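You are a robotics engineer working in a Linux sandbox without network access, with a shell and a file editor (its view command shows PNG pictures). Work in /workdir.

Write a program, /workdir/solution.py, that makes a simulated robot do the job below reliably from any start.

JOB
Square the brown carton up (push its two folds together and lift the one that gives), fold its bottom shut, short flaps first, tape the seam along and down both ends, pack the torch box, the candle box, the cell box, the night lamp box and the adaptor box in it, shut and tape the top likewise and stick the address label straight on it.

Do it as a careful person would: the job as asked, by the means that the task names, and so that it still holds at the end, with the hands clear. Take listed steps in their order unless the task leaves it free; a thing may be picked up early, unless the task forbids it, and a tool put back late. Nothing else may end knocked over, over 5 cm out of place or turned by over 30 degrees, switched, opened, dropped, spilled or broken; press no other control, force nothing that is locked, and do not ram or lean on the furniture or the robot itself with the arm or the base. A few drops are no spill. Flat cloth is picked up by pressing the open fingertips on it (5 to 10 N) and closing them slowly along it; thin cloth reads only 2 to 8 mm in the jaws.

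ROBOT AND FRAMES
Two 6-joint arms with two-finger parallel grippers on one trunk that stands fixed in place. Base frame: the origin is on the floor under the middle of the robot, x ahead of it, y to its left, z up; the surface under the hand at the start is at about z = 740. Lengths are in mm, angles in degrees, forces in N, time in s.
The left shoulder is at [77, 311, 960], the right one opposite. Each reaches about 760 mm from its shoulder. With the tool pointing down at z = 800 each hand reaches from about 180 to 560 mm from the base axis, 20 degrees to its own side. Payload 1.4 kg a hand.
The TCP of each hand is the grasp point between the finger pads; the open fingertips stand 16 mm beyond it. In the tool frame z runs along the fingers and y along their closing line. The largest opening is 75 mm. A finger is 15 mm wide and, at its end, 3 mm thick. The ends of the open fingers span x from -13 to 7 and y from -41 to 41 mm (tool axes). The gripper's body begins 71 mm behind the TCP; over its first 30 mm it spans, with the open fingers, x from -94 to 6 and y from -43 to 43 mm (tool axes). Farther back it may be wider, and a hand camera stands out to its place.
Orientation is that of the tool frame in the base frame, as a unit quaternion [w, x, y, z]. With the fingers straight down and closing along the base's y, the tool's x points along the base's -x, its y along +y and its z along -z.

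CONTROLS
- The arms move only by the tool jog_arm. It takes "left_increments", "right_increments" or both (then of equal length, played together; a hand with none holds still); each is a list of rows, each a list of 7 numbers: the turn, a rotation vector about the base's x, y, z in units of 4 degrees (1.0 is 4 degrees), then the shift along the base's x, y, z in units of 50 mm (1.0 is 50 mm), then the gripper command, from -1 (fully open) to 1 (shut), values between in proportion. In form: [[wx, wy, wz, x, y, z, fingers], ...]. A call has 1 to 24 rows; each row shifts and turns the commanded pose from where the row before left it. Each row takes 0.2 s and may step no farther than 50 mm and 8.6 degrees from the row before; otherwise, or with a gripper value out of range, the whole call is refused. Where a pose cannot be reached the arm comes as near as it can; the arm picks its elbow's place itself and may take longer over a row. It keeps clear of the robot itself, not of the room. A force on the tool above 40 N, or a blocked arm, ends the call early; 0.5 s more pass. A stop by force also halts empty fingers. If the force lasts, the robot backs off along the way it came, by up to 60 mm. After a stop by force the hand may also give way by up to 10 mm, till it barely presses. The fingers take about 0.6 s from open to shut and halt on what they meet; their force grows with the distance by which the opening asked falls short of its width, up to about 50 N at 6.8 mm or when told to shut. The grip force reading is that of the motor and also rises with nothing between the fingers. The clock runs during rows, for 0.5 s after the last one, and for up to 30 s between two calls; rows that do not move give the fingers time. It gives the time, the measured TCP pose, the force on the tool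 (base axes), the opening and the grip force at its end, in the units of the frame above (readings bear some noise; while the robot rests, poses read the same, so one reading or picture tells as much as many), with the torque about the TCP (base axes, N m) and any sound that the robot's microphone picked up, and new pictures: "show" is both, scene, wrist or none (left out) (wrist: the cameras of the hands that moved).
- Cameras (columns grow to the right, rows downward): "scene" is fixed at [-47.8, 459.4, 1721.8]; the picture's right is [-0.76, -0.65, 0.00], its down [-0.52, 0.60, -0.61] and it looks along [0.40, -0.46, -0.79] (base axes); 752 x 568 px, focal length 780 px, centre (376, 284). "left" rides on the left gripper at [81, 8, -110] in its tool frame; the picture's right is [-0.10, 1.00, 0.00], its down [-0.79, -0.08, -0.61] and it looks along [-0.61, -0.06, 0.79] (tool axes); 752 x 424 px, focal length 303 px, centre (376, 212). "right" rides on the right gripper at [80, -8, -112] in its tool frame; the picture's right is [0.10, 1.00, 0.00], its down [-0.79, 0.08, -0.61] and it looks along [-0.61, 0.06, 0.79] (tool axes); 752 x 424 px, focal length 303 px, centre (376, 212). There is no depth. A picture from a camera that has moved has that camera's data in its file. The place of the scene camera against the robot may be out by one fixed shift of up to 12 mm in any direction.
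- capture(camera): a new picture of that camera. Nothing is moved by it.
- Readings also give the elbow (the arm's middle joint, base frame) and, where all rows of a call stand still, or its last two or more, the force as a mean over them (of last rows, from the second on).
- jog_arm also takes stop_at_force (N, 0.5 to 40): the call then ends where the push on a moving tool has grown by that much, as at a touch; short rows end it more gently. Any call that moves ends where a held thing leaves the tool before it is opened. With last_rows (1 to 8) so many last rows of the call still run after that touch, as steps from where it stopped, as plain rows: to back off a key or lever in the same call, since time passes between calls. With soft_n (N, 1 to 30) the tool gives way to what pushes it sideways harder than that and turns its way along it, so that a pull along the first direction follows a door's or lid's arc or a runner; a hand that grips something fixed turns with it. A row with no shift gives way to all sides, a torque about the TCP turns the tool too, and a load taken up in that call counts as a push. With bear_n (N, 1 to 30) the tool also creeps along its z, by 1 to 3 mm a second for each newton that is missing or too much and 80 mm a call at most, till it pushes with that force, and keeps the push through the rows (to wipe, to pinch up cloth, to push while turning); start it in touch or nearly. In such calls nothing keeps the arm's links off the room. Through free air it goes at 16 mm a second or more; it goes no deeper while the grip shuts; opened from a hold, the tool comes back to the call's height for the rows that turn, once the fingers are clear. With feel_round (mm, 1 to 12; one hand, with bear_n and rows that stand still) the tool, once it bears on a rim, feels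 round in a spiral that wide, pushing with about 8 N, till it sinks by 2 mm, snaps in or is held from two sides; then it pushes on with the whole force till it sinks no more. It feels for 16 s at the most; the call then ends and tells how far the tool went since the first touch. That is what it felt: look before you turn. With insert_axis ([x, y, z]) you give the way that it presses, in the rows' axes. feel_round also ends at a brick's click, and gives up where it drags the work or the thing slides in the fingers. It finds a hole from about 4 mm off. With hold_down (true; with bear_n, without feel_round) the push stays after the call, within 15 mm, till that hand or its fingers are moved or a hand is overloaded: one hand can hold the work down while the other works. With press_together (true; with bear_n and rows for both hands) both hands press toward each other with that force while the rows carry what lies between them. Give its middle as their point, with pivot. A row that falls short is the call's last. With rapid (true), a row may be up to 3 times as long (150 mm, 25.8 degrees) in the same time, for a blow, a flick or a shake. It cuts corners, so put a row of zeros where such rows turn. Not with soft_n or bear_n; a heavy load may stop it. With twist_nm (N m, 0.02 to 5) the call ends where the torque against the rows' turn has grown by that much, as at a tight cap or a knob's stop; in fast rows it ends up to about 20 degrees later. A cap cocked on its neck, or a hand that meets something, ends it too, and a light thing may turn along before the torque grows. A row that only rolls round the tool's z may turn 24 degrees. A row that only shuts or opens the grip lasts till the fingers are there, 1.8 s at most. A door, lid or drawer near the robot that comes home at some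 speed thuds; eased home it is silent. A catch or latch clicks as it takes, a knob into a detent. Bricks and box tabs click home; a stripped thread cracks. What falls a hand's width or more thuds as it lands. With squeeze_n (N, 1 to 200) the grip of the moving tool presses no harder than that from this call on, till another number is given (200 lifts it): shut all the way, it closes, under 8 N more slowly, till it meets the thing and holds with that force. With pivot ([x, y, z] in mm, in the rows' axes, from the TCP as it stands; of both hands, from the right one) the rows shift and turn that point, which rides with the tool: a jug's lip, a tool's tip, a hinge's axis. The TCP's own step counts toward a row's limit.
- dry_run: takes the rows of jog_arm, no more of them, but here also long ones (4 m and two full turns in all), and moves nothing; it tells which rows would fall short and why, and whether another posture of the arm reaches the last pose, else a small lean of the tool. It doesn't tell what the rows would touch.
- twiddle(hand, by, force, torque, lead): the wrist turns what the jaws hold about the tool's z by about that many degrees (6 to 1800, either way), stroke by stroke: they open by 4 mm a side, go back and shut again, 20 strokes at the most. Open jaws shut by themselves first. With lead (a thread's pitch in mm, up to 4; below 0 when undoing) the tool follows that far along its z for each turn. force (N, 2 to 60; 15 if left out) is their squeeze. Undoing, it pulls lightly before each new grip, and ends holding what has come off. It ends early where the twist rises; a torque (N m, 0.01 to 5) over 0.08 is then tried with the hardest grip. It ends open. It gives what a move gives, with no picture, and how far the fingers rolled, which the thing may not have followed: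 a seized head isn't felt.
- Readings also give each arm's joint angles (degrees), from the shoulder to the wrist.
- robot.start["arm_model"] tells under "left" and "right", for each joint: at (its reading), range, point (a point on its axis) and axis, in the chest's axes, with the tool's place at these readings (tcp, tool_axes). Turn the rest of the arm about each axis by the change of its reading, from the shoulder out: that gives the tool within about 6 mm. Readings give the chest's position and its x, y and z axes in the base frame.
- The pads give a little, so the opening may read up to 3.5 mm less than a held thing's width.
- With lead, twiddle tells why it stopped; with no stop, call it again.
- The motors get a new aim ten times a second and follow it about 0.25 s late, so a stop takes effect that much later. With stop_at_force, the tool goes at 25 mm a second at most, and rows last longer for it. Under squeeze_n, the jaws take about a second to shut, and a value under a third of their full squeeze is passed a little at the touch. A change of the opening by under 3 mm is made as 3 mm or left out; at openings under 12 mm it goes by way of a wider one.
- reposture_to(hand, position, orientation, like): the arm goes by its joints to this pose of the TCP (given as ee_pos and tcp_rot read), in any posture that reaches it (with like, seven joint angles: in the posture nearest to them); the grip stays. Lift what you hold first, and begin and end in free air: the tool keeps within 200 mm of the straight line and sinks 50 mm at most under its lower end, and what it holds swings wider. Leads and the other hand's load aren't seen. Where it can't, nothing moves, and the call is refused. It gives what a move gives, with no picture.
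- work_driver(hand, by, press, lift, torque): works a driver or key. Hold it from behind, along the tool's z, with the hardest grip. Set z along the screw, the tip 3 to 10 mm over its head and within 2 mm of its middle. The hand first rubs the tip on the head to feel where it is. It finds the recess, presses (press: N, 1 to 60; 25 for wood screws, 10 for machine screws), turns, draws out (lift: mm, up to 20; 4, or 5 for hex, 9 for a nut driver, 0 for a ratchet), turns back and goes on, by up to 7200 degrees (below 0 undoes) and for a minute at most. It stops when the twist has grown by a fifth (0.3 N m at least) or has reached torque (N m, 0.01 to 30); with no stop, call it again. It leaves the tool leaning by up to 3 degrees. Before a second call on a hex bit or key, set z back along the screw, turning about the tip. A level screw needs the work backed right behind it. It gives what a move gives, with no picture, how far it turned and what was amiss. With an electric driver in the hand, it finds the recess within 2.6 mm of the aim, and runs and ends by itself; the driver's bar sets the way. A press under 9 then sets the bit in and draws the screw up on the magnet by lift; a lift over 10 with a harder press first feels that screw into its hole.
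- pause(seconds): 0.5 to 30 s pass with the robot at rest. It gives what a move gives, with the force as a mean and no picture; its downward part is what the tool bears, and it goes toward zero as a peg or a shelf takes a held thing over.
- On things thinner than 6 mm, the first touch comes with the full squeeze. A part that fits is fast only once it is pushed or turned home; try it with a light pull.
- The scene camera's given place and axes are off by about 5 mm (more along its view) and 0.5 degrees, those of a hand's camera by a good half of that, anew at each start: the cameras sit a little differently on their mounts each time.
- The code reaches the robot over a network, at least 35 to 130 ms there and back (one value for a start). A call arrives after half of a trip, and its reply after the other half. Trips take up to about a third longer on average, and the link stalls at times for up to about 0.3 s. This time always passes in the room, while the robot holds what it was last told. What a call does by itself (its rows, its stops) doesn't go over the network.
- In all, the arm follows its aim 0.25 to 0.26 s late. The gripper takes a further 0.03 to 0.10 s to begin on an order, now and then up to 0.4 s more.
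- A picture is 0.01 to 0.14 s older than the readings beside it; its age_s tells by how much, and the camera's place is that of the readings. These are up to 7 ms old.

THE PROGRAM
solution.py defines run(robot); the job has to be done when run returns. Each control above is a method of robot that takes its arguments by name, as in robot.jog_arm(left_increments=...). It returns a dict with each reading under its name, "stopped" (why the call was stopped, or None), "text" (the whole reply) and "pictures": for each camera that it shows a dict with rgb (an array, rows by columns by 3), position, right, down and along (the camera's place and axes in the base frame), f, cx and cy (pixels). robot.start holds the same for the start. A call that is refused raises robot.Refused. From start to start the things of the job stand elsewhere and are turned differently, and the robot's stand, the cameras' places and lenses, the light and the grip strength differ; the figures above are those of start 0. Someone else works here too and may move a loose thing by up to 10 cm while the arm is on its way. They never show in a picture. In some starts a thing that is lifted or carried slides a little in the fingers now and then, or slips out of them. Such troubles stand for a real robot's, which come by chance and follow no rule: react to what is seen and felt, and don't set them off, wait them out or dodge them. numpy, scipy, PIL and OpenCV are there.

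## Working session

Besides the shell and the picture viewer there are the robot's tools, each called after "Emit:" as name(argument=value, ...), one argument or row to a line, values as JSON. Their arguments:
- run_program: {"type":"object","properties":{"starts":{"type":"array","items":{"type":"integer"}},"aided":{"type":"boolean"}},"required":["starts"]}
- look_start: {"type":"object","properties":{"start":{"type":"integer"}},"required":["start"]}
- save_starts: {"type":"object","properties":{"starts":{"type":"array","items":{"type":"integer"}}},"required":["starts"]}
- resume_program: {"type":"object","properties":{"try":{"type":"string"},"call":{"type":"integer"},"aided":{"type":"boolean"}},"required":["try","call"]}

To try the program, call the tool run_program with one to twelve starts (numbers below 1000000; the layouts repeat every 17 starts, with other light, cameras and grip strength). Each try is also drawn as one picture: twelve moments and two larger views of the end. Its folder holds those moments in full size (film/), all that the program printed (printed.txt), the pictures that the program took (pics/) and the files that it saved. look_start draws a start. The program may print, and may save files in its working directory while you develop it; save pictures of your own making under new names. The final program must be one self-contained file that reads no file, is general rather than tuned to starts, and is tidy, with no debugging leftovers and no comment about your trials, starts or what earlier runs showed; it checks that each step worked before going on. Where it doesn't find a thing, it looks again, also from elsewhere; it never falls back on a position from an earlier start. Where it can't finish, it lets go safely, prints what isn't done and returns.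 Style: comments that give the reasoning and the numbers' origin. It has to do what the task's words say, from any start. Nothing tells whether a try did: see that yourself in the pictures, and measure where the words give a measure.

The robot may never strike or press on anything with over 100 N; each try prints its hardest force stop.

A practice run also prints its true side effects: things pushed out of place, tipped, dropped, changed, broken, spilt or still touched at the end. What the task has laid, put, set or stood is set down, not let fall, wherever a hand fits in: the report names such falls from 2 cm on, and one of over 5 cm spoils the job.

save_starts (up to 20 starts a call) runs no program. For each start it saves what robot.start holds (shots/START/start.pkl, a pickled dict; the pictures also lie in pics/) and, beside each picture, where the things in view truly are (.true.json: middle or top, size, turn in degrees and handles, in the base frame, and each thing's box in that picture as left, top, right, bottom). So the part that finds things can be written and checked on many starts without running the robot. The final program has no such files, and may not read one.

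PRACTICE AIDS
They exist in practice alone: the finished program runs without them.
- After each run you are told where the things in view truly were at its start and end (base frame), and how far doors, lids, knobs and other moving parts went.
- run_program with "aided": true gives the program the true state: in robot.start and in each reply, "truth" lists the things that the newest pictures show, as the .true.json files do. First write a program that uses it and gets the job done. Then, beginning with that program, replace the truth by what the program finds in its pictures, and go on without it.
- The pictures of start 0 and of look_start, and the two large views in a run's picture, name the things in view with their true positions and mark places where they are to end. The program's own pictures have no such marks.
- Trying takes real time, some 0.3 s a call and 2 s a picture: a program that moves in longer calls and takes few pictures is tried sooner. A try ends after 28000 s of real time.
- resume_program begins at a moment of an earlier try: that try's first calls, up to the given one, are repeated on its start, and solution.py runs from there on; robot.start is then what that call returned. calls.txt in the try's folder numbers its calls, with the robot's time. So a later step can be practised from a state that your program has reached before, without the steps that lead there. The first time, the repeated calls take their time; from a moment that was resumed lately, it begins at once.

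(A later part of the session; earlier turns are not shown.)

```bash
cd /workdir && sed -n 420,600p src/h_carton.py && cat src/e_plan.py
```

```text
    """A hand that folds one flap to the angle `last`. Its fingers straddle the flap and the outer
    one pushes with its pad: on the slippery back of a finger, the tube would slide and fold flat.
    Above the flap they shut, and roll so that the palm fits between the other flaps. A row is the
    hand's lean, tilt and roll, each at first and at last, and its place along the flap. A first
    roll below 0 means the other finger."""

    def __init__(self, hand, carton, side, last, row):
        self.hand, self.carton, self.side, self.last, self.row = hand, carton, side, last, row
        self.angle, self.force = carton.flaps[UPPER, side], 4.0

    def flap(self, angle):
        return self.carton.flap(self.side, UPPER, angle)

    def opening(self, angle):
        return 34 * (angle <= 60)

    def touch(self, angle, out=0):
        row, flap, share = self.row, self.flap(angle), max(angle, 0) / self.last
        lean, tilt = (row[..., i] + (row[..., i + 1] - row[..., i]) * share for i in (0, 2))
        finger = np.sign(row[..., 4])
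        roll = 78 * finger + row[..., 4] + row[..., 5] * np.interp(angle, (60, min(self.last, 115)), (0, 1))
        attitude = self.carton.wall(self.side) @ ry(lean) @ rx(tilt) @ rz(roll) @ DOWN
        # Near the flap's edge the push is light; later the tips keep further from slipping off it.
        lever = np.interp(angle, (0, 50, 80, 150), (62, 60, 54, 48))
        pose, spot = touching(attitude, place(flap, vec(CARD + out, row[..., 6], lever)), -flap[:3, 0])
        inward = vec(0, finger * self.opening(angle) / 2, 0)
        return pose @ shift(inward), spot - inward


def plan_pushers(bot, carton, sides, lasts, places=(0, 0), further=lambda pushers: 0):
    """A pusher for each hand, for two opposite flaps."""
    others, folding = bot.blocks("carton"), [(side, UPPER) for side in sides]

    def pushers(rows):
        return [Pusher(hand, carton, *job) for hand, *job in zip(HANDS, sides, lasts, np.split(rows, 2, -1))]

    def risk(rows):
        both = pushers(rows)
        total = further(both) + 0.03 * ((rows / ((40, 90, 20, 40, 90, 120, 900) * 2)) ** 2).sum(-1)
        for stage in (-90, 60, 74, 105, 180)[:4 + (max(lasts) > 105)]:
            angles = np.clip(stage, [p.angle for p in both], lasts)
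            now, openings = carton.folded(sides, angles), {p.hand: p.opening(a) for p, a in zip(both, angles)}
            tools = {p.hand: p.touch(angle, 12 * (stage < 0))[0] for p, angle in zip(both, angles)}
            pushes = {p.hand: (-6 * now.flap(p.side)[:3, 0], vec(0, 0, TIP)) for p in both if stage > 0}
            total = total + bot.risk(tools, openings, others + now.blocks(folding), [now.panel(*f) for f in folding],
                                     pushes=pushes)
            for p in both:      # only the very tips are to touch, and the inner one not at all
                tool, flap = tools[p.hand], now.flap(p.side)
                fingers = hand_balls(openings[p.hand])[:FINGER_COUNT]
                shanks = move_balls(tool, fingers[fingers[:, 2] < -10])
                total = total + nearness(gaps(shanks, [now.panel(p.side, UPPER)]).min(-1), 2)
                if not openings[p.hand]:
                    total = total + nearness(-tool[..., :3, 2] @ flap[:3, 0] - 0.1, 0.05)
                if stage == 74:     # the inner finger comes in over the flap's edge
                    total = total + nearness(np.sign(p.row[:, 4]) * (tool[..., :3, 1] @ flap[:3, 0]) + 0.05, 0.05)
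        return total

    low, high = ([value for at in places for value in (*bounds, at + play)]
                 for bounds, play in (((-5, -25, -40, -40, -24, -100), -3), ((28, 50, 40, 40, 24, 100), 3)))
    return pushers(choose(risk, low, high, "fold the flaps", 900, 14))


def meet_flaps(bot, pushers):
    for p in pushers:
        bot.travel(p.hand, raised(35) @ p.touch(p.angle, 12)[0], opening=p.opening(p.angle))
    if len(pushers) == 2:
        bot.confirm_carton()
    bot.move({p.hand: p.touch(p.angle, 12)[0] for p in pushers}, learn=0.9)
    bot.settle({p.hand: p.touch(p.angle, 2)[0] for p in pushers}, 2.5)


def push_flaps(bot, pushers, angles, weight=2.0, holder=None):
    """Fold in steps, pushing harder where a flap trails. While the push is still level, a little
    `weight` on the flaps keeps the light carton from sliding. A `holder` takes half of that push."""
    for angle in [a for a in angles if a > min(p.angle for p in pushers)]:
        poses, pushes, down = {}, {}, np.interp(angle, (20, 50), (weight, 0))
        for p in pushers:
            p.angle = max(angle, p.angle)
            bot.arm[p.hand].opening = p.opening(p.angle)
            poses[p.hand], spot = p.touch(p.angle)
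            pushes[p.hand] = rotate(p.flap(p.angle), (-p.force, 0, -down)), spot
        if holder:
            poses[holder.hand], spot = holder.touch(holder.angle)
            pushes[holder.hand] = holder.force * DOWNWARD - pushes[pushers[0].hand][0] * (0.5, 0.5, 0), spot
        bot.move(poses, pushes, 60)
        for p in pushers:
            behind = p.flap(p.angle)[:3, 0] @ place(bot.arm[p.hand].pose - poses[p.hand], pushes[p.hand][1])
            p.behind = rotate(inverse(p.flap(p.angle)), place(bot.arm[p.hand].pose - poses[p.hand], pushes[p.hand][1]))  # DEBUG
            bot.things["carton"].flaps[UPPER, p.side] = p.angle - behind    # a millimetre makes a degree
            if behind > 16 and p.force == HARDEST_PUSH or angle > 80 and bot.arm[p.hand].width > 0.5:
                raise Trouble("a flap jams")
            # A hand gives by 0.3 N a mm. Deep in the carton it truly trails more than it reads.
            p.force = np.clip(p.force + 0.3 * behind, 3.8 if angle > 140 else 2, HARDEST_PUSH)
        log("   ", angle, *[a for p in pushers for a in (p.hand[0], p.behind.round(), p.force)]); 30 < angle < 65 and peek(bot)  # DEBUG
    peek(bot)  # DEBUG


def hold_flap(bot, pusher, force):
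    """Bear down on a shut flap, which also holds the carton still."""
    pusher.angle, pusher.force = pusher.last + 1, force
    for share in (0.5, 1):
        bot.press(pusher.hand, pusher.touch(pusher.angle), share * force)


def leave_flaps(bot, pushers, rest):
    """Let the flaps spring back against the fingertips, and lift these off."""
    bot.move({p.hand: [p.touch((p.last + rest) / 2, 3)[0], p.touch(rest, 3)[0], raised(15) @ p.touch(rest, 15)[0] @ raised(-20)]
              for p in pushers}, speed=100)
    bot.things["carton"].flaps[UPPER, [p.side for p in pushers]] = rest


def shut_last_flap(bot, left, right):
    """The left flap, held down, keeps both short ones out of the right one's way."""
    push_flaps(bot, [right], LONG_STEPS + (SHUT,), 0.5, left)
    bot.wait(6)
    leave_flaps(bot, [left, right], KEPT * SHUT)
    if bot.look("carton", HANDS, carton_freedom(3, 15)).flaps[UPPER].min() < 38:
        raise Trouble("a flap sprang open again")


def fold_bottom(bot, attempt):
    """The empty tube slides easily, so opposite flaps are begun at once and the pushes cancel."""
    carton = back_to_work(bot, attempt)
    if carton.flaps[UPPER, [LEFT, RIGHT]].max() < 30:
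        short = plan_pushers(bot, carton, (NEAR, FAR), (OVERFOLD, OVERFOLD))
        bot.rest("right")
        meet_flaps(bot, short)
        push_flaps(bot, short, SHORT_STEPS + (OVERFOLD, OVERFOLD + 4 * attempt))
        bot.wait(8 + 5 * attempt)
        leave_flaps(bot, short, KEPT * OVERFOLD)
        carton = bot.look("carton", HANDS, carton_freedom(flaps=15))
        if carton.flaps[UPPER, [NEAR, FAR]].min() < 80:
            raise Trouble("a flap sprang open again")
    left, right = long = plan_pushers(bot, carton, (LEFT, RIGHT), (SHUT, SHUT))
    bot.rest("right")
    meet_flaps(bot, long)
    if left.angle < 30:
        push_flaps(bot, long, LONG_STEPS[:4])
    right.force = 2.5 * (right.angle > 30)
    push_flaps(bot, [left], LONG_STEPS, holder=right)
    hold_flap(bot, left, 20)
    right.force = 6.0
    shut_last_flap(bot, left, right)


def fold_top(bot, attempt):
    """The boxes lie under the far flap, so it can't be creased hard enough to stay down. The right
    hand holds it until the left long flap lies on it."""
    if not attempt:
        bot.look("carton", HANDS, carton_freedom(3, 15))
    carton, far = back_to_work(bot, attempt), None
    left, right = plan_pushers(bot, carton.folded((NEAR, FAR), 90), (LEFT, RIGHT), (SHUT, SHUT), (-12, 10))

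    def holding(short):
        held = {"right": short[1].touch(98)[0]}
        return sum(bot.risk({"left": left.touch(angle, out)[0], **held}, {"left": left.opening(angle), "right": 0}, [])
                   + bot.risk(held, 0, [carton.folded([LEFT], angle).panel(LEFT, UPPER)], alone=True)
                   for angle, out in ((0, 12), (60, 0), (SHUT, 0))) / 2

    bot.rest("right")
    if left.angle < 30:
        close, far = short = plan_pushers(bot, carton, (NEAR, FAR), (OVERFOLD, 98), (20, -20), holding)
        meet_flaps(bot, short)
        push_flaps(bot, short, SHORT_STEPS[:6], 1)
        hold_flap(bot, far, 25)
        push_flaps(bot, [close], SHORT_STEPS + (OVERFOLD, OVERFOLD + 4 * attempt), holder=far)
        bot.wait(8 + 5 * attempt)
        leave_flaps(bot, [close], KEPT * OVERFOLD)
    meet_flaps(bot, [left])
    push_flaps(bot, [left], LONG_STEPS, 0.5, far)
    hold_flap(bot, left, 22)
    if far:
        leave_flaps(bot, [far], 86)
    meet_flaps(bot, [right])
    shut_last_flap(bot, left, right)


# ---------------------------------------------------------------------------------------------
# Planning. A step fixes where the fingertips go; how the hand leans and rolls there is searched
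# for. Every near miss adds to a risk, which reaches 1 where something would touch.
# ---------------------------------------------------------------------------------------------

MOST_RISK = 4.0
DOWNWARD = vec(0, 0, -1)
FINGER_COUNT = 2 * len(FINGER)
HAND_COUNT = FINGER_COUNT + len(PALM)
UPPER_ARM = slice(HAND_COUNT, HAND_COUNT + len(ARM[0][1]))
ARM_COUNT = HAND_COUNT + sum(len(balls) for _, balls in ARM)


def nearness(gap, scale):
    return np.exp(np.minimum(-np.asarray(gap, float) / scale, 200))


def sparse(balls):
    """Fewer balls for the fingers, enough to keep two arms apart."""
    return np.concatenate([balls[..., :FINGER_COUNT:3, :], balls[..., FINGER_COUNT:, :]], -2)


def near(blocks, balls):
    """Those of the blocks that any of the balls may come close to."""
    low, high = (f(balls[..., :3].reshape(-1, 3), 0) for f in (np.min, np.max))
    return [(pose, half) for pose, half in blocks
            if pose.ndim > 2 or norm(origin(pose) - np.clip(origin(pose), low, high)) < norm(half) + 70]


def least(risk, low, high, samples=300, rounds=7):
    """The least risk that is found between the bounds, and its row of numbers."""
    row, merit = search(lambda rows: -np.log(risk(rows) + 1e-6), low, high, samples, rounds)
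    return np.exp(-merit), row


def choose(risk, low, high, what, samples=300, rounds=7):
    """The least risky row of numbers between the bounds. A poor one is searched for again."""
    found = []
    for effort in (1, 2, 3):
        found.append(least(risk, low, high, samples * effort, rounds * effort))
        value, row = min(found, key=lambda pair: pair[0])
        if value < 0.5 * effort:
            break
    if value > 0.4 or what not in ("move the arm", "look"): log("  plan", what, row, "risk %.2f" % value)  # DEBUG
    if value > 0.4: explain(risk, row)  # DEBUG
    if value > MOST_RISK:
        raise Trouble("no room to " + what)
    return row


def touching(attitude, point, way, opening=0):
    """The pose of this attitude in which the fingertips, coming along `way`, touch the point;
    and where they do, in the tool frame."""
    attitude = shift(-origin(attitude)) @ attitude
    balls = hand_balls(opening)[[0, 2, 5, len(FINGER), len(FINGER) + 2, len(FINGER) + 5]]
    ahead = rotate(inverse(attitude), way)
    share = np.exp(ahead @ balls[:, :3].T + balls[:, 3])
    mean = share / share.sum(-1, keepdims=True) @ balls
    spot = mean[..., :3] + mean[..., 3:] * ahead
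    return shift(point) @ attitude @ shift(-spot), spot


def raised(height):
    return shift(0, 0, height)


def between(start, end, share):
    """The pose that lies this share of the way from one pose to another."""
    turn = twist(np.r_[0, 0, 0, share * rotation_vector(end @ inverse(start))])
    return shift(origin(start) + share * (origin(end) - origin(start))) @ turn @ shift(-origin(start)) @ start


class Planner(Motion):
    """Motion that keeps clear of the things on the table."""

    def __init__(self, robot):
        super().__init__(robot)
        self.things = {}
        self.picked_from = self.gun_home = self.work_pose = None

    def blocks(self, *without):
        return [b for name, thing in self.things.items() if name not in without for b in thing.blocks()]

    def carried(self):
        return [(arm.pose @ pose, half) for arm in self.arm.values() if arm.held for pose, half in arm.held.blocks()]

    def balls(self, hand):
        arm = self.arm[hand]
        return arm.balls(arm.q, arm.width, arm.load)

    def arm_risk(self, balls, blocks, touched=()):
        """The risk for one arm among blocks. Only the fingers may meet those that are `touched`."""
        gap, body = gaps(balls, near(blocks, balls)), gaps(balls[..., FINGER_COUNT:, :], BODY)
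        body[..., UPPER_ARM.start - FINGER_COUNT:UPPER_ARM.stop - FINGER_COUNT] = 100
        gap[..., FINGER_COUNT:] = np.minimum(gap[..., FINGER_COUNT:], body)
        rest = balls[..., FINGER_COUNT:ARM_COUNT, :]
        rest = np.minimum(gaps(rest, touched), rest[..., 2] - rest[..., 3] - TABLE)
        gap[..., FINGER_COUNT:ARM_COUNT] = np.minimum(gap[..., FINGER_COUNT:ARM_COUNT], rest)
        # The scales grow with the error in where each part truly is.
        parts = np.split(gap, [FINGER_COUNT, HAND_COUNT, ARM_COUNT], -1)
        return sum(nearness(p.min(-1), scale) for p, scale in zip(parts, (2, 4, 7, 5)) if p.size)

    def refusal(self, joints, opening, pushes={}, alone=False):
        """The risk that the robot won't go there. It judges the commands, not the true poses."""
        total, balls = 0, []
        for hand, arm in self.arm.items():
            if hand in joints:
                q = joints[hand] + arm.lead(joints[hand], pushes.get(hand, NO_PUSH))
                balls.append(sparse(np.delete(arm.ideal.balls(q, opening[hand]), UPPER_ARM, -2)))
                total = total + nearness(gaps(balls[-1], BODY).min(-1) - 8, 3) + nearness(arm.ideal.spare(q), 2)
            elif not alone:
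                balls.append(sparse(arm.ideal.balls(arm.ideal.joints(arm.command)[0], arm.opening)))
        return total if alone else total + nearness(gap_between(*balls), 4)

    def risk(self, tools, opening, blocks, touched=(), load={}, alone=False, margin=0, pushes={}):
        """The risk with the hands at these poses. A hand that isn't named stays, unless `alone`."""
        opening = opening if isinstance(opening, dict) else dict.fromkeys(tools, opening)
        total, joints, balls = 0, {}, {}
        for hand, tool in tools.items():
            joints[hand], spare = self.arm[hand].joints(tool)
            balls[hand] = self.arm[hand].balls(joints[hand], opening[hand], load.get(hand)) + (0, 0, 0, margin)
            total = total + nearness(spare - 3, 3) + self.arm_risk(balls[hand], blocks, touched)
        if not alone:
            pair = [sparse(balls[h] if h in balls else self.balls(h)) for h in HANDS]
            total = total + nearness(gap_between(*pair), 5)
        return total + self.refusal(joints, opening, pushes, alone)

    def way_to(self, hand, end):
        """Joint angles that lead to `end`: on a straight line, or bulging round what is between."""
        arm, blocks, other = self.arm[hand], self.blocks(), sparse(self.balls(OTHER[hand]))
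        start, opening, load = arm.q, max(arm.width, arm.opening), arm.load
        ends = arm.balls(np.array([start, end]), opening, load)
        count = int(np.clip(norm(ends[1] - ends[0]).max() / 25, 9, 24))
        share = (1 - cos(np.linspace(0, 180, count + 1)))[:, None] / 2

        def way(bulge):
            hump = np.sqrt(sin(180 * share))
            return start + (end - start) * share + hump * (bulge[..., None, :6] + bulge[..., None, 6:] * (2 * share - 1))

        def room(balls):
            return np.minimum(gaps(balls, near(blocks, balls)), balls[..., 2] - balls[..., 3] - TABLE)

        def risk(bulge):
            q = way(bulge)[..., 1:-1, :]
            balls = arm.balls(q, opening, load)
            # A fast arm strays by 2 cm. Near an end, where it is slow, it only has to gain room.
            wanted = np.min([np.minimum(room(at) - 6 + 0.2 * norm(balls - at), 24) for at in ends], 0)
            risks = (nearness((room(balls) - wanted).min(-1), 2.5) + self.arm_risk(balls, [])
                     + nearness(gap_between(sparse(balls), other) - min(apart - 10, 25), 4)
                     + self.refusal({hand: q}, {hand: opening}))
            return 0.5 * risks.max(-1) + 0.1 * ((bulge / most) ** 2).sum(-1)

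        apart, most = gap_between(sparse(ends), other).min(), np.tile(vec(35, 45, 45, 60, 45, 60), 2)
        if risk(0 * most) < 0.15:
            return way(0 * most)[1:]
        # Cubes make the search try small bulges most.
        row = choose(lambda rows: risk(rows**3 * most), -np.ones(12), np.ones(12), "move the arm", 150, 5)
        return way(row**3 * most)[1:]

    def travel(self, hand, goal, speed=240.0, opening=None):
        """Go to a pose through free air."""
        arm = self.arm[hand]
        arm.opening = arm.opening if opening is None else opening
        for _ in range(3):
            self.relax(hand)
            done = self.follow({hand: self.way_to(hand, arm.joints(goal)[0])}, speed=speed, learn=0.7)
            if done or norm(origin(arm.pose) - origin(goal)) < 20:
                return
        raise Trouble("the arm was stopped on its way")

    def take(self, hand, name, weight=NO_PUSH):
        """From now on the thing rides with the hand; `arm.held` has its pose in the tool frame."""
        arm, thing = self.arm[hand], self.things.pop(name)
        self.picked_from = thing.pose
        arm.holds, arm.held, arm.weight = name, thing.but(pose=inverse(arm.pose) @ thing.pose), weight

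    def release(self, hand, opening=FULL_OPENING):
        arm = self.arm[hand]
        self.things[arm.holds] = arm.held.but(pose=levelled(arm.pose @ arm.held.pose, origin(self.picked_from)[2]))
        arm.holds, arm.held, arm.weight = None, None, NO_PUSH
        self.fingers(hand, opening)

    def press(self, hand, touch, force, speed=60.0):
        """Bear down with the fingertips; `touch` is what `touching` gives."""
        self.move({hand: touch[0]}, {hand: (vec(0, 0, -force), touch[1])}, speed)
```

```bash
cd /workdir && cat src/g_watch.py && sed -n 60,209p src/d_things.py
```

```text
# ---------------------------------------------------------------------------------------------
# Keeping track of things. All are found once; each is measured again just before it is touched.
# ---------------------------------------------------------------------------------------------

# Joint angles from which a hand sees the table. Each joint varies widely, so its error shows.
SURVEY = ((-10, 0, 75, 75, 100, -65), (10, 15, 60, 70, 85, -95), (60, -15, 120, 65, 130, -90),
          (65, 15, 85, 70, 120, -100), (65, 0, 100, 70, 145, 0), (45, 10, 70, 75, 80, 75),
          (65, 20, 75, 55, 105, 105), (0, 20, 95, 45, 30, 100), (-20, -5, 105, 55, 25, 90))
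REST = (-20, -10, 90, 76, 62, -42)      # high up and to the side, looking at the middle
# Until the table has been seen, the arms keep above all that could stand on it or beside it.
UNSEEN = [block((500, 0, 790), (700, 1600, 120)), block((760, 0, 880), (400, 1600, 280)),
          block((500, 720, 830), (700, 400, 200)), block((500, -780, 850), (700, 400, 300))]
SLIDES = vec(50, 50, 0, 0, 0, 20)       # how a thing on the table may differ from what is expected
PROVEN = 0.7                            # a wrongly placed outline meets edges along 0.6 of it at most


def carton_freedom(corner=6.0, flaps=6.0, tilt=0.7):
    return np.r_[50, 50, 2 * tilt, tilt, tilt, 20, corner, np.broadcast_to(flaps, 4), [4 * tilt] * 4]


FLAT = carton_freedom(0, 0, 0)


class Watcher(Planner):
    """A planner that learns from pictures where the things are."""

    def __init__(self, robot):
        super().__init__(robot)
        self.cameras = {name: Camera(name) for name in CAMERA_ERRORS}

    def view(self, name):
        view = View(self.cameras[name], self.robot.capture(camera=name)["pictures"][name], self.arm)
        self.cameras[name].mount = view.mount
        return view

    def rest(self, *hands):
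        for hand in hands:
            if np.abs(self.arm[hand].q - REST).max() > 5:
                self.travel(hand, self.arm[hand].tool_pose(REST))
            if not self.arm[hand].anchored:
                self.anchor(hand)

    def table_margin(self, points, pose=None):
        """How far all of the points lie inside the table's edges."""
        local = place_all(inverse(self.things["table"].pose if pose is None else pose), points)
        return (TABLE_SIZE / 2 - np.abs(local))[..., :2].min((-1, -2))

    def tour(self, again):
        self.things = {"unseen": Thing(np.eye(4), UNSEEN)}
        self.rest(*HANDS)
        views = []
        for hand in HANDS:
            for q in SURVEY:
                self.travel(hand, self.arm[hand].tool_pose(q + again * vec(-8, -3, -2, 0, -8, 0)), opening=0)
                views.append(self.view(hand))
            self.rest(hand)
        return views + [self.view("scene")]

    def calibrate(self, names, views, reaches):
        """Measure these things together with the errors of the arms and cameras."""
        things = fit([self.things[name] for name in names], [FLAT] + [SLIDES] * (len(names) - 1),
                     views, self.blocks("table", *names), reaches, calibrate=True)
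        self.things.update(zip(names, things))
        for hand, arm in self.arm.items():
            errors = self.cameras[hand].errors
            arm.base, arm.offset = Linkage(hand, errors[BASE]).base, errors[JOINTS]

    def find_table(self, views):
        """The wall behind it and the floor before it are greyish too, so its edges decide."""
        points = corners(self.things["carton"].blocks())

        def possible(poses):    # under the carton, and in front of the robot's foot
            return (self.table_margin(points, poses) > -20) & (origin(poses)[..., 0] - TABLE_SIZE[0] / 2 > 90)

        def best(tables):
            return max((fit([table], [SLIDES], views, BODY, (20, 5))[0] for table in tables), key=lambda t: t.proof)

        table = best(find(table_at(shift(570, y, TABLE)), views, (170, 120), 6, possible) for y in (-280, -100, 80))
        poses = table.pose @ shift(np.arange(-420, 421, 35), 0, 0)
        self.things["table"] = best([table] + [table.but(pose=pose) for pose in poses if possible(pose)])

    def survey(self, attempt=0):
        """Find everything. The flat carton, large and of known size, serves as a calibration chart."""
        views = self.tour(attempt)
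        for camera in self.cameras.values():
            camera.grey = np.median(np.vstack([v.table_shades() for v in views if v.camera is camera]), 0)
        flat = Carton(np.eye(4)).lying(shift(400, 0, TABLE), 2.0)
        self.things = {"carton": find(flat, views, (220, 300), 60)}
        self.calibrate(["carton"], views, (60, 25, 8, 4))
        self.find_table(views)
        table = self.things["table"].pose @ shift(0, 0, -TABLE)
        wanted = {"gun": gun_at(table @ shift(0, 0, GUN_LEVEL)),
                  "feeder": feeder_at(table @ shift(0, 0, LABEL_LEVEL)),
                  "board": board_at(table @ shift(0, 0, BOARD_LEVEL))}
        wanted.update({name: Box(name, table @ raised(TABLE + size[2] / 2)) for name, size in BOXES.items()})
        for name, thing in wanted.items():
            self.things[name] = self.locate(name, [thing], views, SLIDES, TABLE_SIZE[:2] / 2,
                                            90 if name in BOXES else 45)
        self.calibrate(["carton"] + [name for name in ("gun", "feeder", *BOXES)
                                     if self.things[name].proof > PROVEN], views, (6, 4))
        missing = [name for name, thing in self.things.items() if thing.proof < PROVEN and name != "table"]
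        if missing:
            raise Trouble("not found: " + ", ".join(missing))

    def locate(self, name, guesses, views, freedom, reach, turn):
        """The best fitting of the guesses, taken as they are or moved to where their colour shows."""
        others, found, tried = self.blocks(name, "table") + self.carried(), [], []

        def untried(poses):
            return gaps(vec(*origin(poses).T, 0), others + tried) > 10

        def proof():
            return max([thing.proof for thing in found], default=0)

        for guess in guesses:
            if np.max(reach) < 200 and proof() < 0.85:
                found += fit([guess], [freedom], views, others, (20, 7, 4))
        for enough in (0.85, 0.75, PROVEN, PROVEN):
            spots = []
            for guess in guesses:
                if proof() < enough:
                    rough = find(guess, views, reach, turn, untried)
                    found += fit([rough], [freedom], views, others, (30, 10, 4))
                    spots.append(block(origin(rough.pose), (30, 30, 30)))
            tried += spots
        return max(found, key=lambda thing: thing.proof)

    def in_sight(self, hand, tools, opening, points, blocks):
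        """The share of the points that the hand's camera would see from each of the tool poses."""
        mount = self.cameras[hand].mount
        eyes = origin(tools @ mount)[..., None, :]
        rays, distances = unit(points - eyes), norm(points - eyes)
        local = rays @ (tools @ mount)[..., :3, :3]
        seen = (np.abs(local[..., :2]) < local[..., 2:] * (1.1, 0.62)).all(-1)    # the picture's edges
        seen &= depth_along(eyes, rays, blocks) > distances
        other = sparse(self.balls(OTHER[hand])) + (0, 0, 0, 15)
        for balls in (move_balls(tools, hand_balls(opening)[:-7] + (0, 0, 0, 4)), other):
            centres = balls[..., :3] - eyes
            along = rays @ np.swapaxes(centres, -1, -2)
            aside = (norm(centres) ** 2 - balls[..., 3] ** 2)[..., None, :] - along**2
            seen &= ~((aside < 0) & (along > 0) & (along < distances[..., None])).any(-1)
        return seen.mean(-1)

    def face(self, hand, points, hiding, distance, elsewhere=False):
        """Take a hand to where its camera sees the points, from about that far."""
        arm, blocks, middle = self.arm[hand], self.blocks(), points.mean(0)
        mount = self.cameras[hand].mount
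        bearing, eye = atan2(*(middle - origin(arm.base))[1::-1]), origin(arm.pose @ mount)

        def tools(rows):
            swing, lean, roll, across, down, far = np.moveaxis(rows, -1, 0)
            target = place(mount, unit(vec(across, down, 1)) * far[..., None] * distance)
            return shift(middle) @ rz(bearing + swing) @ ry(-lean) @ DOWN @ rz(roll) @ shift(-target)

        def risk(rows):
            poses = tools(rows)
            sight = unit(middle - origin(poses @ mount))
            # Seen aslant and from the hand's own side, walls and flaps show their height.
            cost = 2 * (1 - self.in_sight(hand, poses, 0, points, hiding))
            cost += norm(sight - unit(vec(0.45, 0.5 * MIRROR[hand], -0.75))) ** 2
            cost += 0.3 * (rows[:, 5] - 1) ** 2 + 0.03 * norm(arm.joints(poses)[0] - arm.q) / 60
            cost += elsewhere * np.exp(-norm(origin(poses @ mount) - eye) / 100)
            return 0.15 * cost + self.risk({hand: poses}, 0, blocks, margin=25)

        row = choose(risk, (-70, -10, -110, -0.8, -0.55, 0.7), (70, 80, 110, 0.8, 0.1, 1.4), "look", 300, 6)
        log("  view", hand, "%.2f" % self.in_sight(hand, tools(row), 0, points, hiding), origin(tools(row) @ mount) - middle, arm.joints(tools(row))[0].round())  # DEBUG
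        self.travel(hand, tools(row), opening=0)

    def glance(self, name, cameras, freedom=SLIDES, guesses=(), reach=130, turn=45):
        """Measure a thing from where the cameras are now. False if it doesn't show well enough."""
        views = [self.view(camera) for camera in cameras]
        thing = self.locate(name, [self.things[name], *guesses], views, freedom, reach, turn)
        if name == "carton" and freedom[7] >= 10:
            thing, = fit([find_flaps(thing, views)], [freedom], views, self.blocks(name, "table") + self.carried(), (7, 4))
        good = thing.proof > PROVEN and thing.doubt[:2].max() < 3
        judge(self, name, thing)  # DEBUG
        if good:
            self.things[name] = thing
        return good

    def hover(self, hand, name, pose_for, opening=FULL_OPENING):
        """Go to a pose next to a thing, and make sure that nobody has moved it meanwhile."""
        planned = self.things[name]
        for _ in range(2):
            before = self.things[name]
            self.travel(hand, pose_for(before), opening=opening)
            if not self.glance(name, [hand, "scene"]):
                raise Trouble("the %s is not where it was" % name)
            if self.things[name].away_from(planned) > 35:   # the grip has to be planned anew
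                break
            if self.things[name].away_from(before) < 12:
                return
        raise Trouble("the %s has been moved" % name)

    def confirm_carton(self):
        """With the hands about to touch the carton, make sure that nobody has moved it meanwhile."""
        before = self.things["carton"]
        if self.glance("carton", CAMERA_ERRORS, carton_freedom(1, 2)) and self.things["carton"].away_from(before) > 12:
            raise Trouble("the carton has been moved")
        self.things["carton"] = before

    def check_hold(self, hand, cameras, noticeable):
        """Measure how the held thing sits in the fingers. It can only slide and turn along the pads."""
        arm, views = self.arm[hand], [self.view(camera) for camera in cameras]
        gripped = arm.held.but(pose=arm.pose @ arm.held.pose, hand=arm.pose)
        unmoved, seen = (fit([gripped], [vec(5, 1, 5, 0.7, turn, 0.7)], views, self.blocks("table"), reaches)[0]
                         for turn, reaches in ((0.3, (5,)), (6, (20, 8, 4))))
        slid = inverse(arm.pose) @ seen.pose @ inverse(arm.held.pose); log("  held", arm.holds, origin(slid), rotation_vector(slid), seen.away_from(gripped)); judge(self, arm.holds, seen); gripped.proof = unmoved.proof; judge(self, arm.holds, gripped)  # DEBUG
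        if unmoved.proof < min(PROVEN, seen.proof - 0.12) and seen.proof > 0.6 and seen.away_from(gripped) > noticeable:
            arm.held.pose = inverse(arm.pose) @ seen.pose
            log("  !! hold corrected")  # DEBUG

    def look(self, name, hands, freedom=SLIDES, guesses=()):
        """Go and measure a thing. If it isn't where it should be, look from elsewhere and wider."""
        thing, hiding = self.things[name], self.blocks(name, "table")
        points = np.random.default_rng(0).permutation(corners(thing.blocks()))[:24]
        distance = 160 + 0.7 * norm(np.ptp(points, axis=0))
        for again in range(4):
            for hand in hands:
                self.face(hand, points, hiding, distance + 50 * again, elsewhere=again > 0)
            shapes = [*guesses, *thing.tumbled()] if again else guesses
            if self.glance(name, (*hands, "scene"), freedom, shapes, 130 + 60 * again**2, 45 + 45 * again):
                return self.things[name]
        raise Trouble("the %s can't be found" % name)



    def varied(self, by):
        """A copy, shifted (three numbers) and turned (three more) about its origin, or in the axes
        of the hand that holds it."""
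        axes = shift(origin(self.pose)) if self.hand is None else self.hand
        return self.but(pose=axes @ twist(by) @ inverse(axes) @ self.pose)


class Box(Thing):
    """One of the boxes to pack. Its `size` is taken along the axes of its pose."""

    def __init__(self, name, pose, size=None):
        self.name, self.size, colour = name, vec(*BOXES[name]) if size is None else size, BOX_COLOURS[name]
        body, lid = block((0, 0, 0), self.size), block(self.size * (0, 0, 0.5), self.size * (1, 1, 0.01))
        # The white box's sides are as grey as the table, and the black one is known by its print.
        shown = lid if colour == "white" else body
        super().__init__(pose, [body], [(colour, shown)], [("yellow" if colour == "black" else colour, shown)])

    def reframed(self, turn):
        """The same box, described in axes that are turned by right angles."""
        return Box(self.name, self.pose @ turn, np.abs(rotate(inverse(turn), self.size)))

    def tumbled(self):
        sizes = [self.size[list(order)] for order in ((0, 1, 2), (0, 2, 1), (2, 1, 0))]
        return [Box(self.name, levelled(self.pose, TABLE + size[2] / 2), size) for size in sizes]


def gun_at(pose):
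    handle, hub = block((4, 0, 0), HANDLE), block(ROLL + (0, 0, 24), (52, 52, 2))
    roll = [(shift(ROLL) @ rz(angle), vec(47, 27, 28)) for angle in (0, 60, 120)]
    rims = [(middle + (0, 0, 25), radius)
            for middle, radius in ((ROLL, ROLL_RADIUS), (ROLL, HUB_RADIUS), (ROLLER, ROLLER_RADIUS))]
    return Thing(pose, [handle, block(ROLLER + (-18, 10, 0), (60, 44, 56))] + roll,
                 [("red", handle)], [("red", handle), ("red", hub)], rims)


def label_at(pose):
    sheet = block((0, 0, 0), LABEL)
    return Thing(pose, [sheet], [("white", sheet)])


def feeder_at(pose):
    """The label feeder. Its origin is the middle of the label, which sticks out toward -x."""
    label, body = block((0, 0, 0), LABEL), block((32, 0, -38), (109, 113, 74))
    return Thing(pose, [label, body], [("white", label), ("black", body)])


def board_at(pose):
    """The leaflet that leans at the back of the table."""
    sheet = ry(BOARD_LEAN), vec(2, 420, 297) / 2
    return Thing(pose, [sheet], [("white", sheet)])


def table_at(pose):
    """The table's top. Its parts are the spaces to keep out of: the strip at its back where spares
    are kept, the wall behind it, and what stands on the benches to its left and right."""
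    border = [b for s in (-1, 1) for b in (block((335 * s, 0, 0), (30, 930, 1)), block((0, 450 * s, 0), (700, 30, 1)))]
    return Thing(pose, [block((260, 0, 30), (180, 930, 60)), block((400, 0, 300), (100, 2000, 600)),
                        block((0, 700, 35), (700, 400, 70)), block((0, 840, 100), (700, 400, 200)),
                        block((230, 700, 130), (240, 440, 260)), block((50, -740, 125), (600, 400, 250))],
                 [("grey", block((0, 0, 0), TABLE_SIZE))], [("grey", strip) for strip in border])


class Carton(Thing):
    """A tube of four walls with a flap at both ends of each.

    The origin is the tube's middle, z its axis and x the way of the seams. `corner` is the angle
    between the walls; `flaps[level, side]` is 0 in line with the wall and 90 when shut."""

    def __init__(self, pose, corner=90.0):
        super().__init__(pose, [])
        self.corner, self.flaps = corner, np.zeros((2, 4))

    def wall(self, side):
        """The frame on the middle of a wall's inner face, with x pointing outward."""
        half_turn = self.pose @ rz(180 * (side // 2))
        if side in (FAR, NEAR):
            return half_turn @ shift(LENGTH / 2, 0, 0) @ rz(self.corner - 90)
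        return half_turn @ shift(vec(cos(self.corner), sin(self.corner), 0) * WIDTH / 2) @ rz(90)

    def flap(self, side, level=UPPER, angle=None):
        """The frame on a flap's crease, with z running up the flap."""
        angle = self.flaps[level, side] if angle is None else angle
        crease = DEPTH / 2 - (4 if side in (FAR, NEAR) else 0)    # short flaps lie under long ones
        return self.wall(side) @ rx(180 * level) @ shift(0, 0, crease) @ ry(-angle)

    def panel(self, side, level=None):
        """The block of a wall or, given a level, of a flap."""
        span = WIDTH if side in (FAR, NEAR) else LENGTH
        if level is None:
            return self.wall(side) @ shift(CARD / 2, 0, 0), vec(CARD, span, DEPTH) / 2
        span -= 2 * CARD if side in (FAR, NEAR) else 0
        return self.flap(side, level) @ shift(CARD / 2, 0, FLAP / 2), vec(CARD, span, FLAP) / 2

    def blocks(self, without=()):
        return [self.panel(side, level) for side in range(4) for level in (None, UPPER, LOWER)
                if (side, level) not in without]

    def looks(self):
        return [("brown", panel) for panel in self.blocks()]

    def varied(self, by):
        """The seventh number changes the corner, and eight more change the flaps."""
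        other = super().varied(by)
        other.corner, other.flaps = self.corner + by[6], self.flaps + np.reshape(by[7:], (2, 4))
        # The wall that it may be lying on stays where it is.
        other.pose = other.but(corner=self.corner).wall(RIGHT) @ inverse(other.wall(RIGHT)) @ other.pose
        return other

    def bed(self):
        """When it lies on a long wall: the frame on the table under that wall's middle, with the
        upper flaps toward -x and the far wall toward -y."""
        return self.wall(RIGHT) @ shift(CARD, 0, 0) @ ry(-90) @ rz(180)

    def lying(self, bed, corner):
        other = self.but(pose=np.eye(4), corner=corner)
        return other.but(pose=bed @ inverse(other.bed()))

    def folded(self, sides, angle):
        other = self.but()
        other.flaps[UPPER, list(sides)] = angle
        return other

    def tumbled(self):
        tipped = [self.pose @ turn(angle) for turn in (rx, ry) for angle in (90, -90)]
        return [self.folded((LEFT, RIGHT), 10)] + [self.but(pose=grounded(self, pose)) for pose in tipped
                                                   if abs(pose[2, 2] + self.pose[2, 2] - 1) < 0.5]


def grounded(carton, pose):
    """The pose, raised or lowered until the carton just touches the table."""
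    return raised(TABLE - corners(carton.but(pose=pose).blocks())[..., 2].min(-1)) @ pose


def fill(blocks, spacing):
    """Balls spread through the blocks, about `spacing` apart."""
    balls = []
    for pose, half in blocks:
        radius = np.clip(half.min(), 5, spacing / 2)
        inner = np.maximum(half - 0.7 * radius, 0) * (half > radius)
        grid = np.meshgrid(*[np.linspace(-i, i, int(np.ceil(2 * i / spacing)) + 1) for i in inner])
        balls.append(move_balls(pose, vec(*grid, radius).reshape(-1, 4)))
    return np.vstack(balls)


def corners(blocks):
    signs = vec(*np.meshgrid(*[(-1, 1)] * 3)).reshape(-1, 3)
    return np.concatenate([place_all(pose, signs * half) for pose, half in blocks], -2)
```

```bash
cd /workdir && sed -n 1,260p runs/052_start35/out.txt | cut -c1-170 | grep -v "^ *view" | sed -n 20,250p
```

```text
  by left 0
   see #52 candle box 0.93 [291. 195. 755.] -8.2 err [-2.  3.  0.] -0.5 tilt 0
  width 46.9
  plan reach the cell box [ -0.3  15.5   0.7  -0.2 357.3 347.6  39.8] risk 1.00
     why | | | | | risk10:0 |
  by left 0
   see #66 cell box 0.93 [458. 218. 752.] 19.1 err [-1.  1.  0.] -0.1 tilt 0
  width 47.9
  plan reach the night lamp box [  2.6  24.6  -0.1  -0.9 515.9 366.3  18.8] risk 0.55
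     why | | | | | risk10:7 | risk10:14
  by left 0
   see #81 night lamp box 0.93 [460. 330. 760.] 21.3 err [-1.  1.  0.] -1.0 tilt 0
  width 49.0
  plan reach the adaptor box [ -4.7  13.2  -3.4   1.3 233.9 153.7 -90.8] risk 1.11
     why risk10:14 risk8:12 risk150:154 | | | | | joint:4 | risk10:11
  by left 0
   see #93 adaptor box 0.82 [474.  -8. 760.] 20.5 err [4. 8. 0.] 0.3 tilt 0
!! TROUBLE the adaptor box has been moved
   #94 [285, -4, 742] yaw -91.0 tilt 0 lw=2 rw=2
   see #103 carton 0.91 [282. -82. 745.] -90.8 c 1.5 [0. 0. 0. 0.] err [-1.  1. -0.] | [285, -4, 742] yaw -91.0 tilt 0 lw=2 rw=2
  plan square up [ 20.3   2.6  21.2  39.5 -30.  110.3 152.5   6.3] risk 0.61
     why | | | |
  plan stand the carton [421.4  45.1 -35.3] risk 0.80
     why risk10:12 | | | | | | | |
  plan reach the adaptor box [ -0.4  27.7   0.    0.2 563.6 112.9 -80.7] risk 1.37
     why risk10:14 risk8:8 risk150:113 | | | | | risk10:-1 |
  by left 0
   see #107 adaptor box 0.95 [470. -14. 760.] 20.7 err [0. 3. 0.] 0.5 tilt 0
  width 49.0
  plan slide the carton [  4.5 -26.7  -1.5   2.3  39.9  -0.7] risk 0.00
   see #131 carton 0.95 [375.  44. 746.] -96.4 c 1.9 [0. 0. 0. 0.] err [-3. -1. -0.] | [388, 123, 742] yaw -96.0 tilt 0 lw=2 rw=2
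  plan square up [ 20.8   0.6  25.5  34.6 -36.1   8.5  31.1  11.5] risk 0.49
     why | | | |
  plan stand the carton [422.2  43.7 -35.6] risk 0.76
     why risk10:13 | | | | | | | |
  plan slide the carton [ 3.  11.8 -0.2  0.3 13.7  0.3] risk 0.00
   see #144 carton 0.96 [382.  57. 747.] -97.3 c 2.6 [0. 0. 0. 0.] err [-2. -0. -0.] | [395, 135, 742] yaw -97.0 tilt 0 lw=2 rw=2
  plan square up [ 17.7   2.4   5.9  34.8 -33.8  -0.5  15.2  13. ] risk 0.33
  plan stand the carton [421.2  45.5 -35.5] risk 0.76
     why risk10:13 | | | | | | | |
  plan slide the carton [-0.2 -5.9 -0.3 -0.4  9.4  0.2] risk 0.00
   see #157 carton 0.93 [383.  57. 746.] -97.3 c 1.7 [0. 0. 0. 0.] err [-2. -1. -0.] | [396, 136, 742] yaw -97.0 tilt 0 lw=2 rw=2
  plan stand the carton [421.8  44.3 -35.5] risk 0.75
     why risk10:13 | | | | | | | |
  plan reach the candle box [ -0.5  15.6   2.5   0.7 574.5 261.5 -86.8] risk 2.07
     why risk10:14 risk8:5 | | | | | palm:3 | risk10:4 risk10:4
  by left 0
   see #161 candle box 0.85 [572. 252. 755.] -87.2 err [0. 1. 0.] -0.4 tilt 0
  width 46.2
  plan reach the adaptor box [  0.7  23.8   0.6   0.1 441.4 324.2  32.9] risk 1.21
     why risk10:6 risk8:11 | | | | | risk10:12 | risk10:14
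  by left 0
   see #175 adaptor box 0.91 [564. 113. 760.] -80.9 err [-1. -2.  0.] -0.1 tilt 0
  width 49.0
  plan square up [ 17.    5.8  29.6  -1.3 -36.7] risk 0.18
   see #190 carton 0.96 [385.  58. 747.] -97.6 c 1.7 [-0. -1.  0.  2.] err [ 0. -0.  1.] | [396, 136, 742] yaw -97.0 tilt 0 lw=2 rw=2
  slid [-124.7   31.3    7.9]
  pin 2.3 7.0 0.6 2.3
   #199 [397, 136, 742] yaw -98.0 tilt 0 lw=2 rw=2
   meet 18 [-2.7 -3.4  2.2] [-4.  -3.1  8.1]
   meet 11 [ 2.3 -0.   2.9] [-1.5 -3.   3.2]
   meet 5 [ 2.3 -5.1  2.9] [-2.6 -8.6  7.1]
   13 [  3. -11. -10.] 42.3 [ 2. -7. -4.]
   25 [  4. -12. -14.] 42.4 [ -0. -10.  -1.]
   36 [  4.  -9. -35.] 42.8 [  2. -10.  -9.]
   #209 [398, 137, 744] yaw -97.0 tilt 0 bbf=2 fbf=-2 lbf=3 lw=18 rw=18
   see #217 carton 0.94 [385.  61. 749.] -97.6 c 4.4 [0. 0. 0. 0.] err [-1.  1. -0.] | [397, 137, 742] yaw -98.0 tilt 0 lw=5 rw=5
  plan square up [ 18.5   1.8  35.   37.1 -39.3   3.8   9.   13.1] risk 0.42
     why | | | |
  plan stand the carton [421.5  45.4 -35.6] risk 0.64
     why risk10:13 | | | | | | | |
  plan reach the adaptor box [   2.2   29.4   -3.3    1.   238.  -150.   -95.1] risk 1.24
     why risk10:6 risk150:-150 | | | | | |
  by left 0
   see #221 adaptor box 0.91 [441. 324. 760.] 32.7 err [-1.  2.  0.] -0.5 tilt 0
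  width 50.2
  plan slide the carton [ 0.4  2.3 -0.4  0.7  8.1  0.3] risk 0.00
   see #245 carton 0.96 [385.  59. 747.] -97.7 c 2.4 [0. 0. 0. 0.] err [-1. -0. -0.] | [397, 137, 742] yaw -98.0 tilt 0 lw=2 rw=2
  plan square up [ 17.2  -1.1  -4.3  18.2 -33.7  36.5  39.8  -0.8] risk 0.42
     why | | | |
  plan stand the carton [421.6  44.  -35.6] risk 0.64
     why risk10:13 | | | | | | | |
  plan reach the candle box [  3.8   4.8   2.1   3.1 236.6 243.6 -91.1] risk 1.02
     why risk10:9 | | | | | | palm:3
  by left 0
   see #249 candle box 0.90 [575. 259. 755.] -87.1 err [ 0. -1.  0.] -0.4 tilt 0
  width 46.5
  plan reach the cell box [  1.7   9.9   1.1  -1.  405.3 373.5  38.1] risk 1.33
     why risk8:11 | | | | | palm:6 risk10:2 | risk10:14
  by left -90
   see #263 cell box 0.92 [359. 348. 752.] -50.1 err [-1.  2.  0.] -0.3 tilt 0
  >> 266 stopped in row 1 (left hand): the force on the tool passed its limit at 43 N (the readings are from after the stop); the commanded pose is now the measured one
!! TROUBLE stopped in row 1 (left hand): the force on the tool passed its limit at 43 N (the readings are from after the stop); the commanded pose is now the measured one
   #269 [397, 137, 742] yaw -98.0 tilt 0 lw=2 rw=2
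   see #278 carton 0.95 [384.  59. 745.] -97.6 c 1.3 [0. 0. 0. 0.] err [-2. -0. -0.] | [397, 137, 742] yaw -98.0 tilt 0 lw=2 rw=2
  plan square up [ 17.    1.8  10.4  -4.3 -34.3  36.4  44.1  -3.3] risk 0.27
  plan stand the carton [423.2  45.  -35.9] risk 0.65
     why risk10:12 | | | | | | | |
  plan reach the cell box [ -6.2  23.5  -1.1  -1.3 425.6 368.7 -10.6] risk 1.50
     why risk8:11 | | | | | risk10:6 | risk10:3
  by left 90
   see #282 cell box 0.93 [358. 349. 752.] 39.7 err [-2.  3.  0.] -0.5 tilt 0
  width 48.3
  plan slide the carton [ 0.7  3.8 -0.2  0.5 12.5  0. ] risk 0.00
   see #303 carton 0.96 [419.  97. 746.] -104.4 c 1.6 [0. 0. 0. 0.] err [-2.  1. -0.] | [441, 172, 742] yaw -104.0 tilt 0 lw=2 rw=2
  plan stand the carton [421.5  44.  -35.4] risk 0.64
     why risk10:13 | | | | | | | |
  plan square up [ 17.    2.   12.5  -0.3 -34.9] risk 0.04
   see #308 carton 0.95 [424.  94. 747.] -104.4 c 1.6 [ 0. -0.  0.  2.] err [ 3. -1.  1.] | [441, 172, 742] yaw -104.0 tilt 0 lw=2 rw=2
  slid [-124.6   12.8    7.5]
  pin 1.7 7.0 0.4 2.7
   #317 [442, 172, 742] yaw -105.0 tilt 0 lw=2 rw=2
   meet 18 [-0.7 -3.1  2.8] [-2.1 -4.6  7.7]
   meet 11 [ 1.9 -1.5  3.2] [-3.1 -5.3  5.9]
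   meet 5 [ 2.1 -5.9  3.4] [-3.5 -7.3  8.3]
   13 [ 1. -5. -4.] 42.0 [-3. -5. -2.]
   25 [  5.  -4. -13.] 42.8 [ 0. -6. -6.]
   36 [ 15.  -3. -29.] 43.9 [  1.  -8. -10.]
   #327 [449, 178, 757] yaw -101.0 tilt 5 bbf=6 fbf=-3 lw=18 rbf=-5 rw=18
   see #335 carton 0.93 [434. 104. 751.] -101.3 c 5.4 [0. 0. 0. 0.] err [ 0.  3. -0.] | [450, 178, 742] yaw -101.0 tilt 0 lw=5 rw=5
  plan square up [ 18.5  -0.7  -4.7  26.5 -33.1  -3.1 -14.    4.6] risk 0.14
  plan stand the carton [422.   43.3 -35.6] risk 0.64
     why risk10:13 | | | | | | | |
  plan slide the carton [-0.6 -4.8  0.2  0.  -0.2  0.1] risk 0.00
   see #348 carton 0.91 [429.  94. 746.] -96.6 c 1.9 [0. 0. 0. 0.] err [-3.  1. -0.] | [442, 171, 742] yaw -97.0 tilt 0 lw=2 rw=2
  plan stand the carton [422.6  44.5 -35.8] risk 0.64
     why risk10:13 | | | | | | | |
  plan square up [ 17.   -0.2  13.4  18.8 -40.4] risk 0.04
   see #353 carton 0.94 [434.  91. 747.] -96.7 c 1.5 [-0. -0. -0.  2.] err [ 3. -2.  2.] | [442, 171, 742] yaw -97.0 tilt 0 lw=2 rw=2
  slid [-123.5   12.8    8.6]
  pin 1.4 7.0 1.3 3.0
   #363 [443, 170, 742] yaw -97.0 tilt 0 lw=2 rw=2
   meet 18 [-2.8 -5.6  2.4] [-5.2 -6.1 11.6]
  >> 368 stopped in row 3 (right hand): the force on the tool passed its limit at 40 N (the readings are from after the stop); the commanded pose is now the measured one
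!! TROUBLE stopped in row 3 (right hand): the force on the tool passed its limit at 40 N (the readings are from after the stop); the commanded pose is now the measured on
   #371 [445, 171, 742] yaw -98.0 tilt 0 lw=2 rw=2
   see #380 carton 0.93 [433.  92. 747.] -97.9 c 2.4 [0. 0. 0. 0.] err [-0. -1. -0.] | [445, 171, 742] yaw -98.0 tilt 0 lw=2 rw=2
  plan stand the carton [421.5  45.5 -35.6] risk 0.64
     why risk10:13 | | | | | | | |
  plan square up [ 17.    0.2  16.5  17.7 -40.2] risk 0.03
   see #385 carton 0.96 [437.  92. 747.] -98.0 c 2.1 [-0. -1. -0.  2.] err [ 4. -2.  1.] | [445, 171, 742] yaw -98.0 tilt 0 lw=2 rw=2
  slid [-124.9   18.5    7.6]
  pin 1.4 7.0 -0.1 2.8
   #393 [447, 170, 742] yaw -98.0 tilt 0 lw=3 rw=3
   meet 18 [-2.5 -4.6  2.4] [-5.3 -5.7 10.1]
   meet 11 [-1.2  0.4  3.5] [-2.3 -3.6  5.6]
   meet 5 [-0.2 -3.8  3.4] [-2.6 -7.5  6.4]
   13 [ 2. -7. -4.] 42.1 [-0. -6. -3.]
   25 [  5.  -7. -10.] 42.3 [ 1. -6. -4.]
   36 [  6.  -6. -29.] 42.4 [ 3. -8. -8.]
   #403 [450, 175, 752] yaw -97.0 tilt 4 bbf=4 lbf=2 lw=19 rbf=-3 rw=19
   see #411 carton 0.97 [441.  99. 752.] -96.5 c 6.4 [0. 0. 0. 0.] err [-0.  1. -0.] | [451, 175, 742] yaw -97.0 tilt 0 bbf=2 lw=6 rw=6
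  plan stand the carton [421.8  45.1 -35.4] risk 0.64
     why risk10:12 | | | | | | | |
  plan square up [ 17.   -0.3  16.8  22.  -41.7] risk 0.04
   see #416 carton 0.95 [444.  94. 753.] -96.7 c 5.8 [ 0. -2.  1.  4.] err [ 3. -3.  2.] | [451, 175, 742] yaw -97.0 tilt 0 bbf=2 lw=6 rw=6
  slid [-123.2   17.     7. ]
  pin 1.4 7.0 1.7 2.9
   #423 [454, 174, 742] yaw -97.0 tilt 0 lw=6 rw=6
   meet 18 [-3.7 -5.   0.7] [-4.2 -5.4 10.6]
   meet 11 [-3.3 -9.1  2.5] [ -6.5 -10.4  10.9]
   meet 5 [ -3.4 -14.2   2.9] [ -7.6 -14.6  17.3]
   13 [ 3. -4. -2.] 42.8 [-0. -4. -4.]
   25 [  4.  -4. -11.] 43.2 [ 3. -6. -7.]
   36 [  6.  -5. -30.] 43.9 [  4.  -8. -11.]
   #433 [457, 178, 751] yaw -96.0 tilt 3 bbf=6 fbf=-2 lbf=3 lw=20 rbf=-4 rw=20
   see #441 carton 0.96 [448. 102. 752.] -95.6 c 6.4 [0. 0. 0. 0.] err [-1.  1. -0.] | [458, 178, 742] yaw -95.0 tilt 0 lw=6 rw=6
  plan stand the carton [422.5  44.6 -35.5] risk 0.64
     why risk10:12 | | | | | | | |
  plan square up [ 17.1  -0.5  17.9  26.9 -42. ] risk 0.05
   see #446 carton 0.95 [447. 100. 754.] -95.2 c 6.7 [ 0.  0. -0. -0.] err [-3. -0.  2.] | [458, 178, 742] yaw -95.0 tilt 0 lw=6 rw=6
  slid [-124.1   18.3    7.5]
  pin 1.3 7.0 0.6 2.8
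   #454 [459, 177, 742] yaw -96.0 tilt 0 lw=6 rw=6
   meet 18 [-3.1 -4.6  0.9] [-4.6 -4.8 10.9]
   meet 11 [-3.3 -9.6  2.2] [ -6.9 -10.8  12.9]
   meet 5 [-1.5 -0.7  3.4] [-3.2 -5.1  5.5]
   13 [ 4. -4.  0.] 42.0 [-1. -5. -2.]
   25 [ 5. -5. -9.] 42.4 [ 1. -5. -7.]
   36 [  4.  -5. -29.] 43.4 [ 3. -7. -8.]
   #464 [462, 181, 751] yaw -94.0 tilt 3 bbf=6 fbf=-2 lbf=2 lw=20 rbf=-4 rw=20
!! TROUBLE the carton does not stay square
   #468 [463, 181, 742] yaw -94.0 tilt 0 lw=7 rw=7
   see #477 carton 0.97 [457. 103. 752.] -94.3 c 6.7 [0. 0. 0. 0.] err [ 1. -0. -0.] | [463, 181, 742] yaw -94.0 tilt 0 lw=7 rw=7
  plan square up [ 20.1   3.4  19.1  25.5 -36.4 -17.7 -16.2  -1.2] risk 0.15
  plan stand the carton [420.7  45.9 -35.4] risk 0.64
     why risk10:13 | | | | | | | |
  plan slide the carton [-0.4  5.7  0.3 -0.9 -7.   1.6] risk 0.00
   see #490 carton 0.96 [435.  89. 746.] -95.2 c 1.9 [0. 0. 0. 0.] err [-2.  1. -0.] | [445, 166, 742] yaw -95.0 tilt 0 lw=2 rw=2
  plan stand the carton [422.   44.3 -35.6] risk 0.64
     why risk10:13 | | | | | | | |
  plan square up [ 17.   -0.6  19.1  23.5 -42. ] risk 0.05
   see #495 carton 0.93 [440.  85. 747.] -95.3 c 2.1 [ 0. -1.  0.  2.] err [ 3. -3.  1.] | [445, 166, 742] yaw -95.0 tilt 0 lw=2 rw=2
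  slid [-124.1   18.9    8. ]
  pin 1.4 7.0 0.4 2.9
   #505 [447, 166, 742] yaw -96.0 tilt 0 lw=3 rw=3
   meet 18 [-2.7 -4.3  2.5] [-6.1 -5.7 11.1]
  >> 510 stopped in row 3 (right hand): the force on the tool passed its limit at 40 N (the readings are from after the stop); the commanded pose is now the measured one
!! TROUBLE stopped in row 3 (right hand): the force on the tool passed its limit at 40 N (the readings are from after the stop); the commanded pose is now the measured on
   #513 [448, 166, 742] yaw -96.0 tilt 0 lw=3 rw=3
   #518 [448, 166, 742] yaw -96.0 tilt 0 lw=3 rw=3
END 0 squaring the carton: stopped in row 3 (right hand): the force on the tool passed its limit at 40 N (the readings are from after the stop); the commanded pose is now
```

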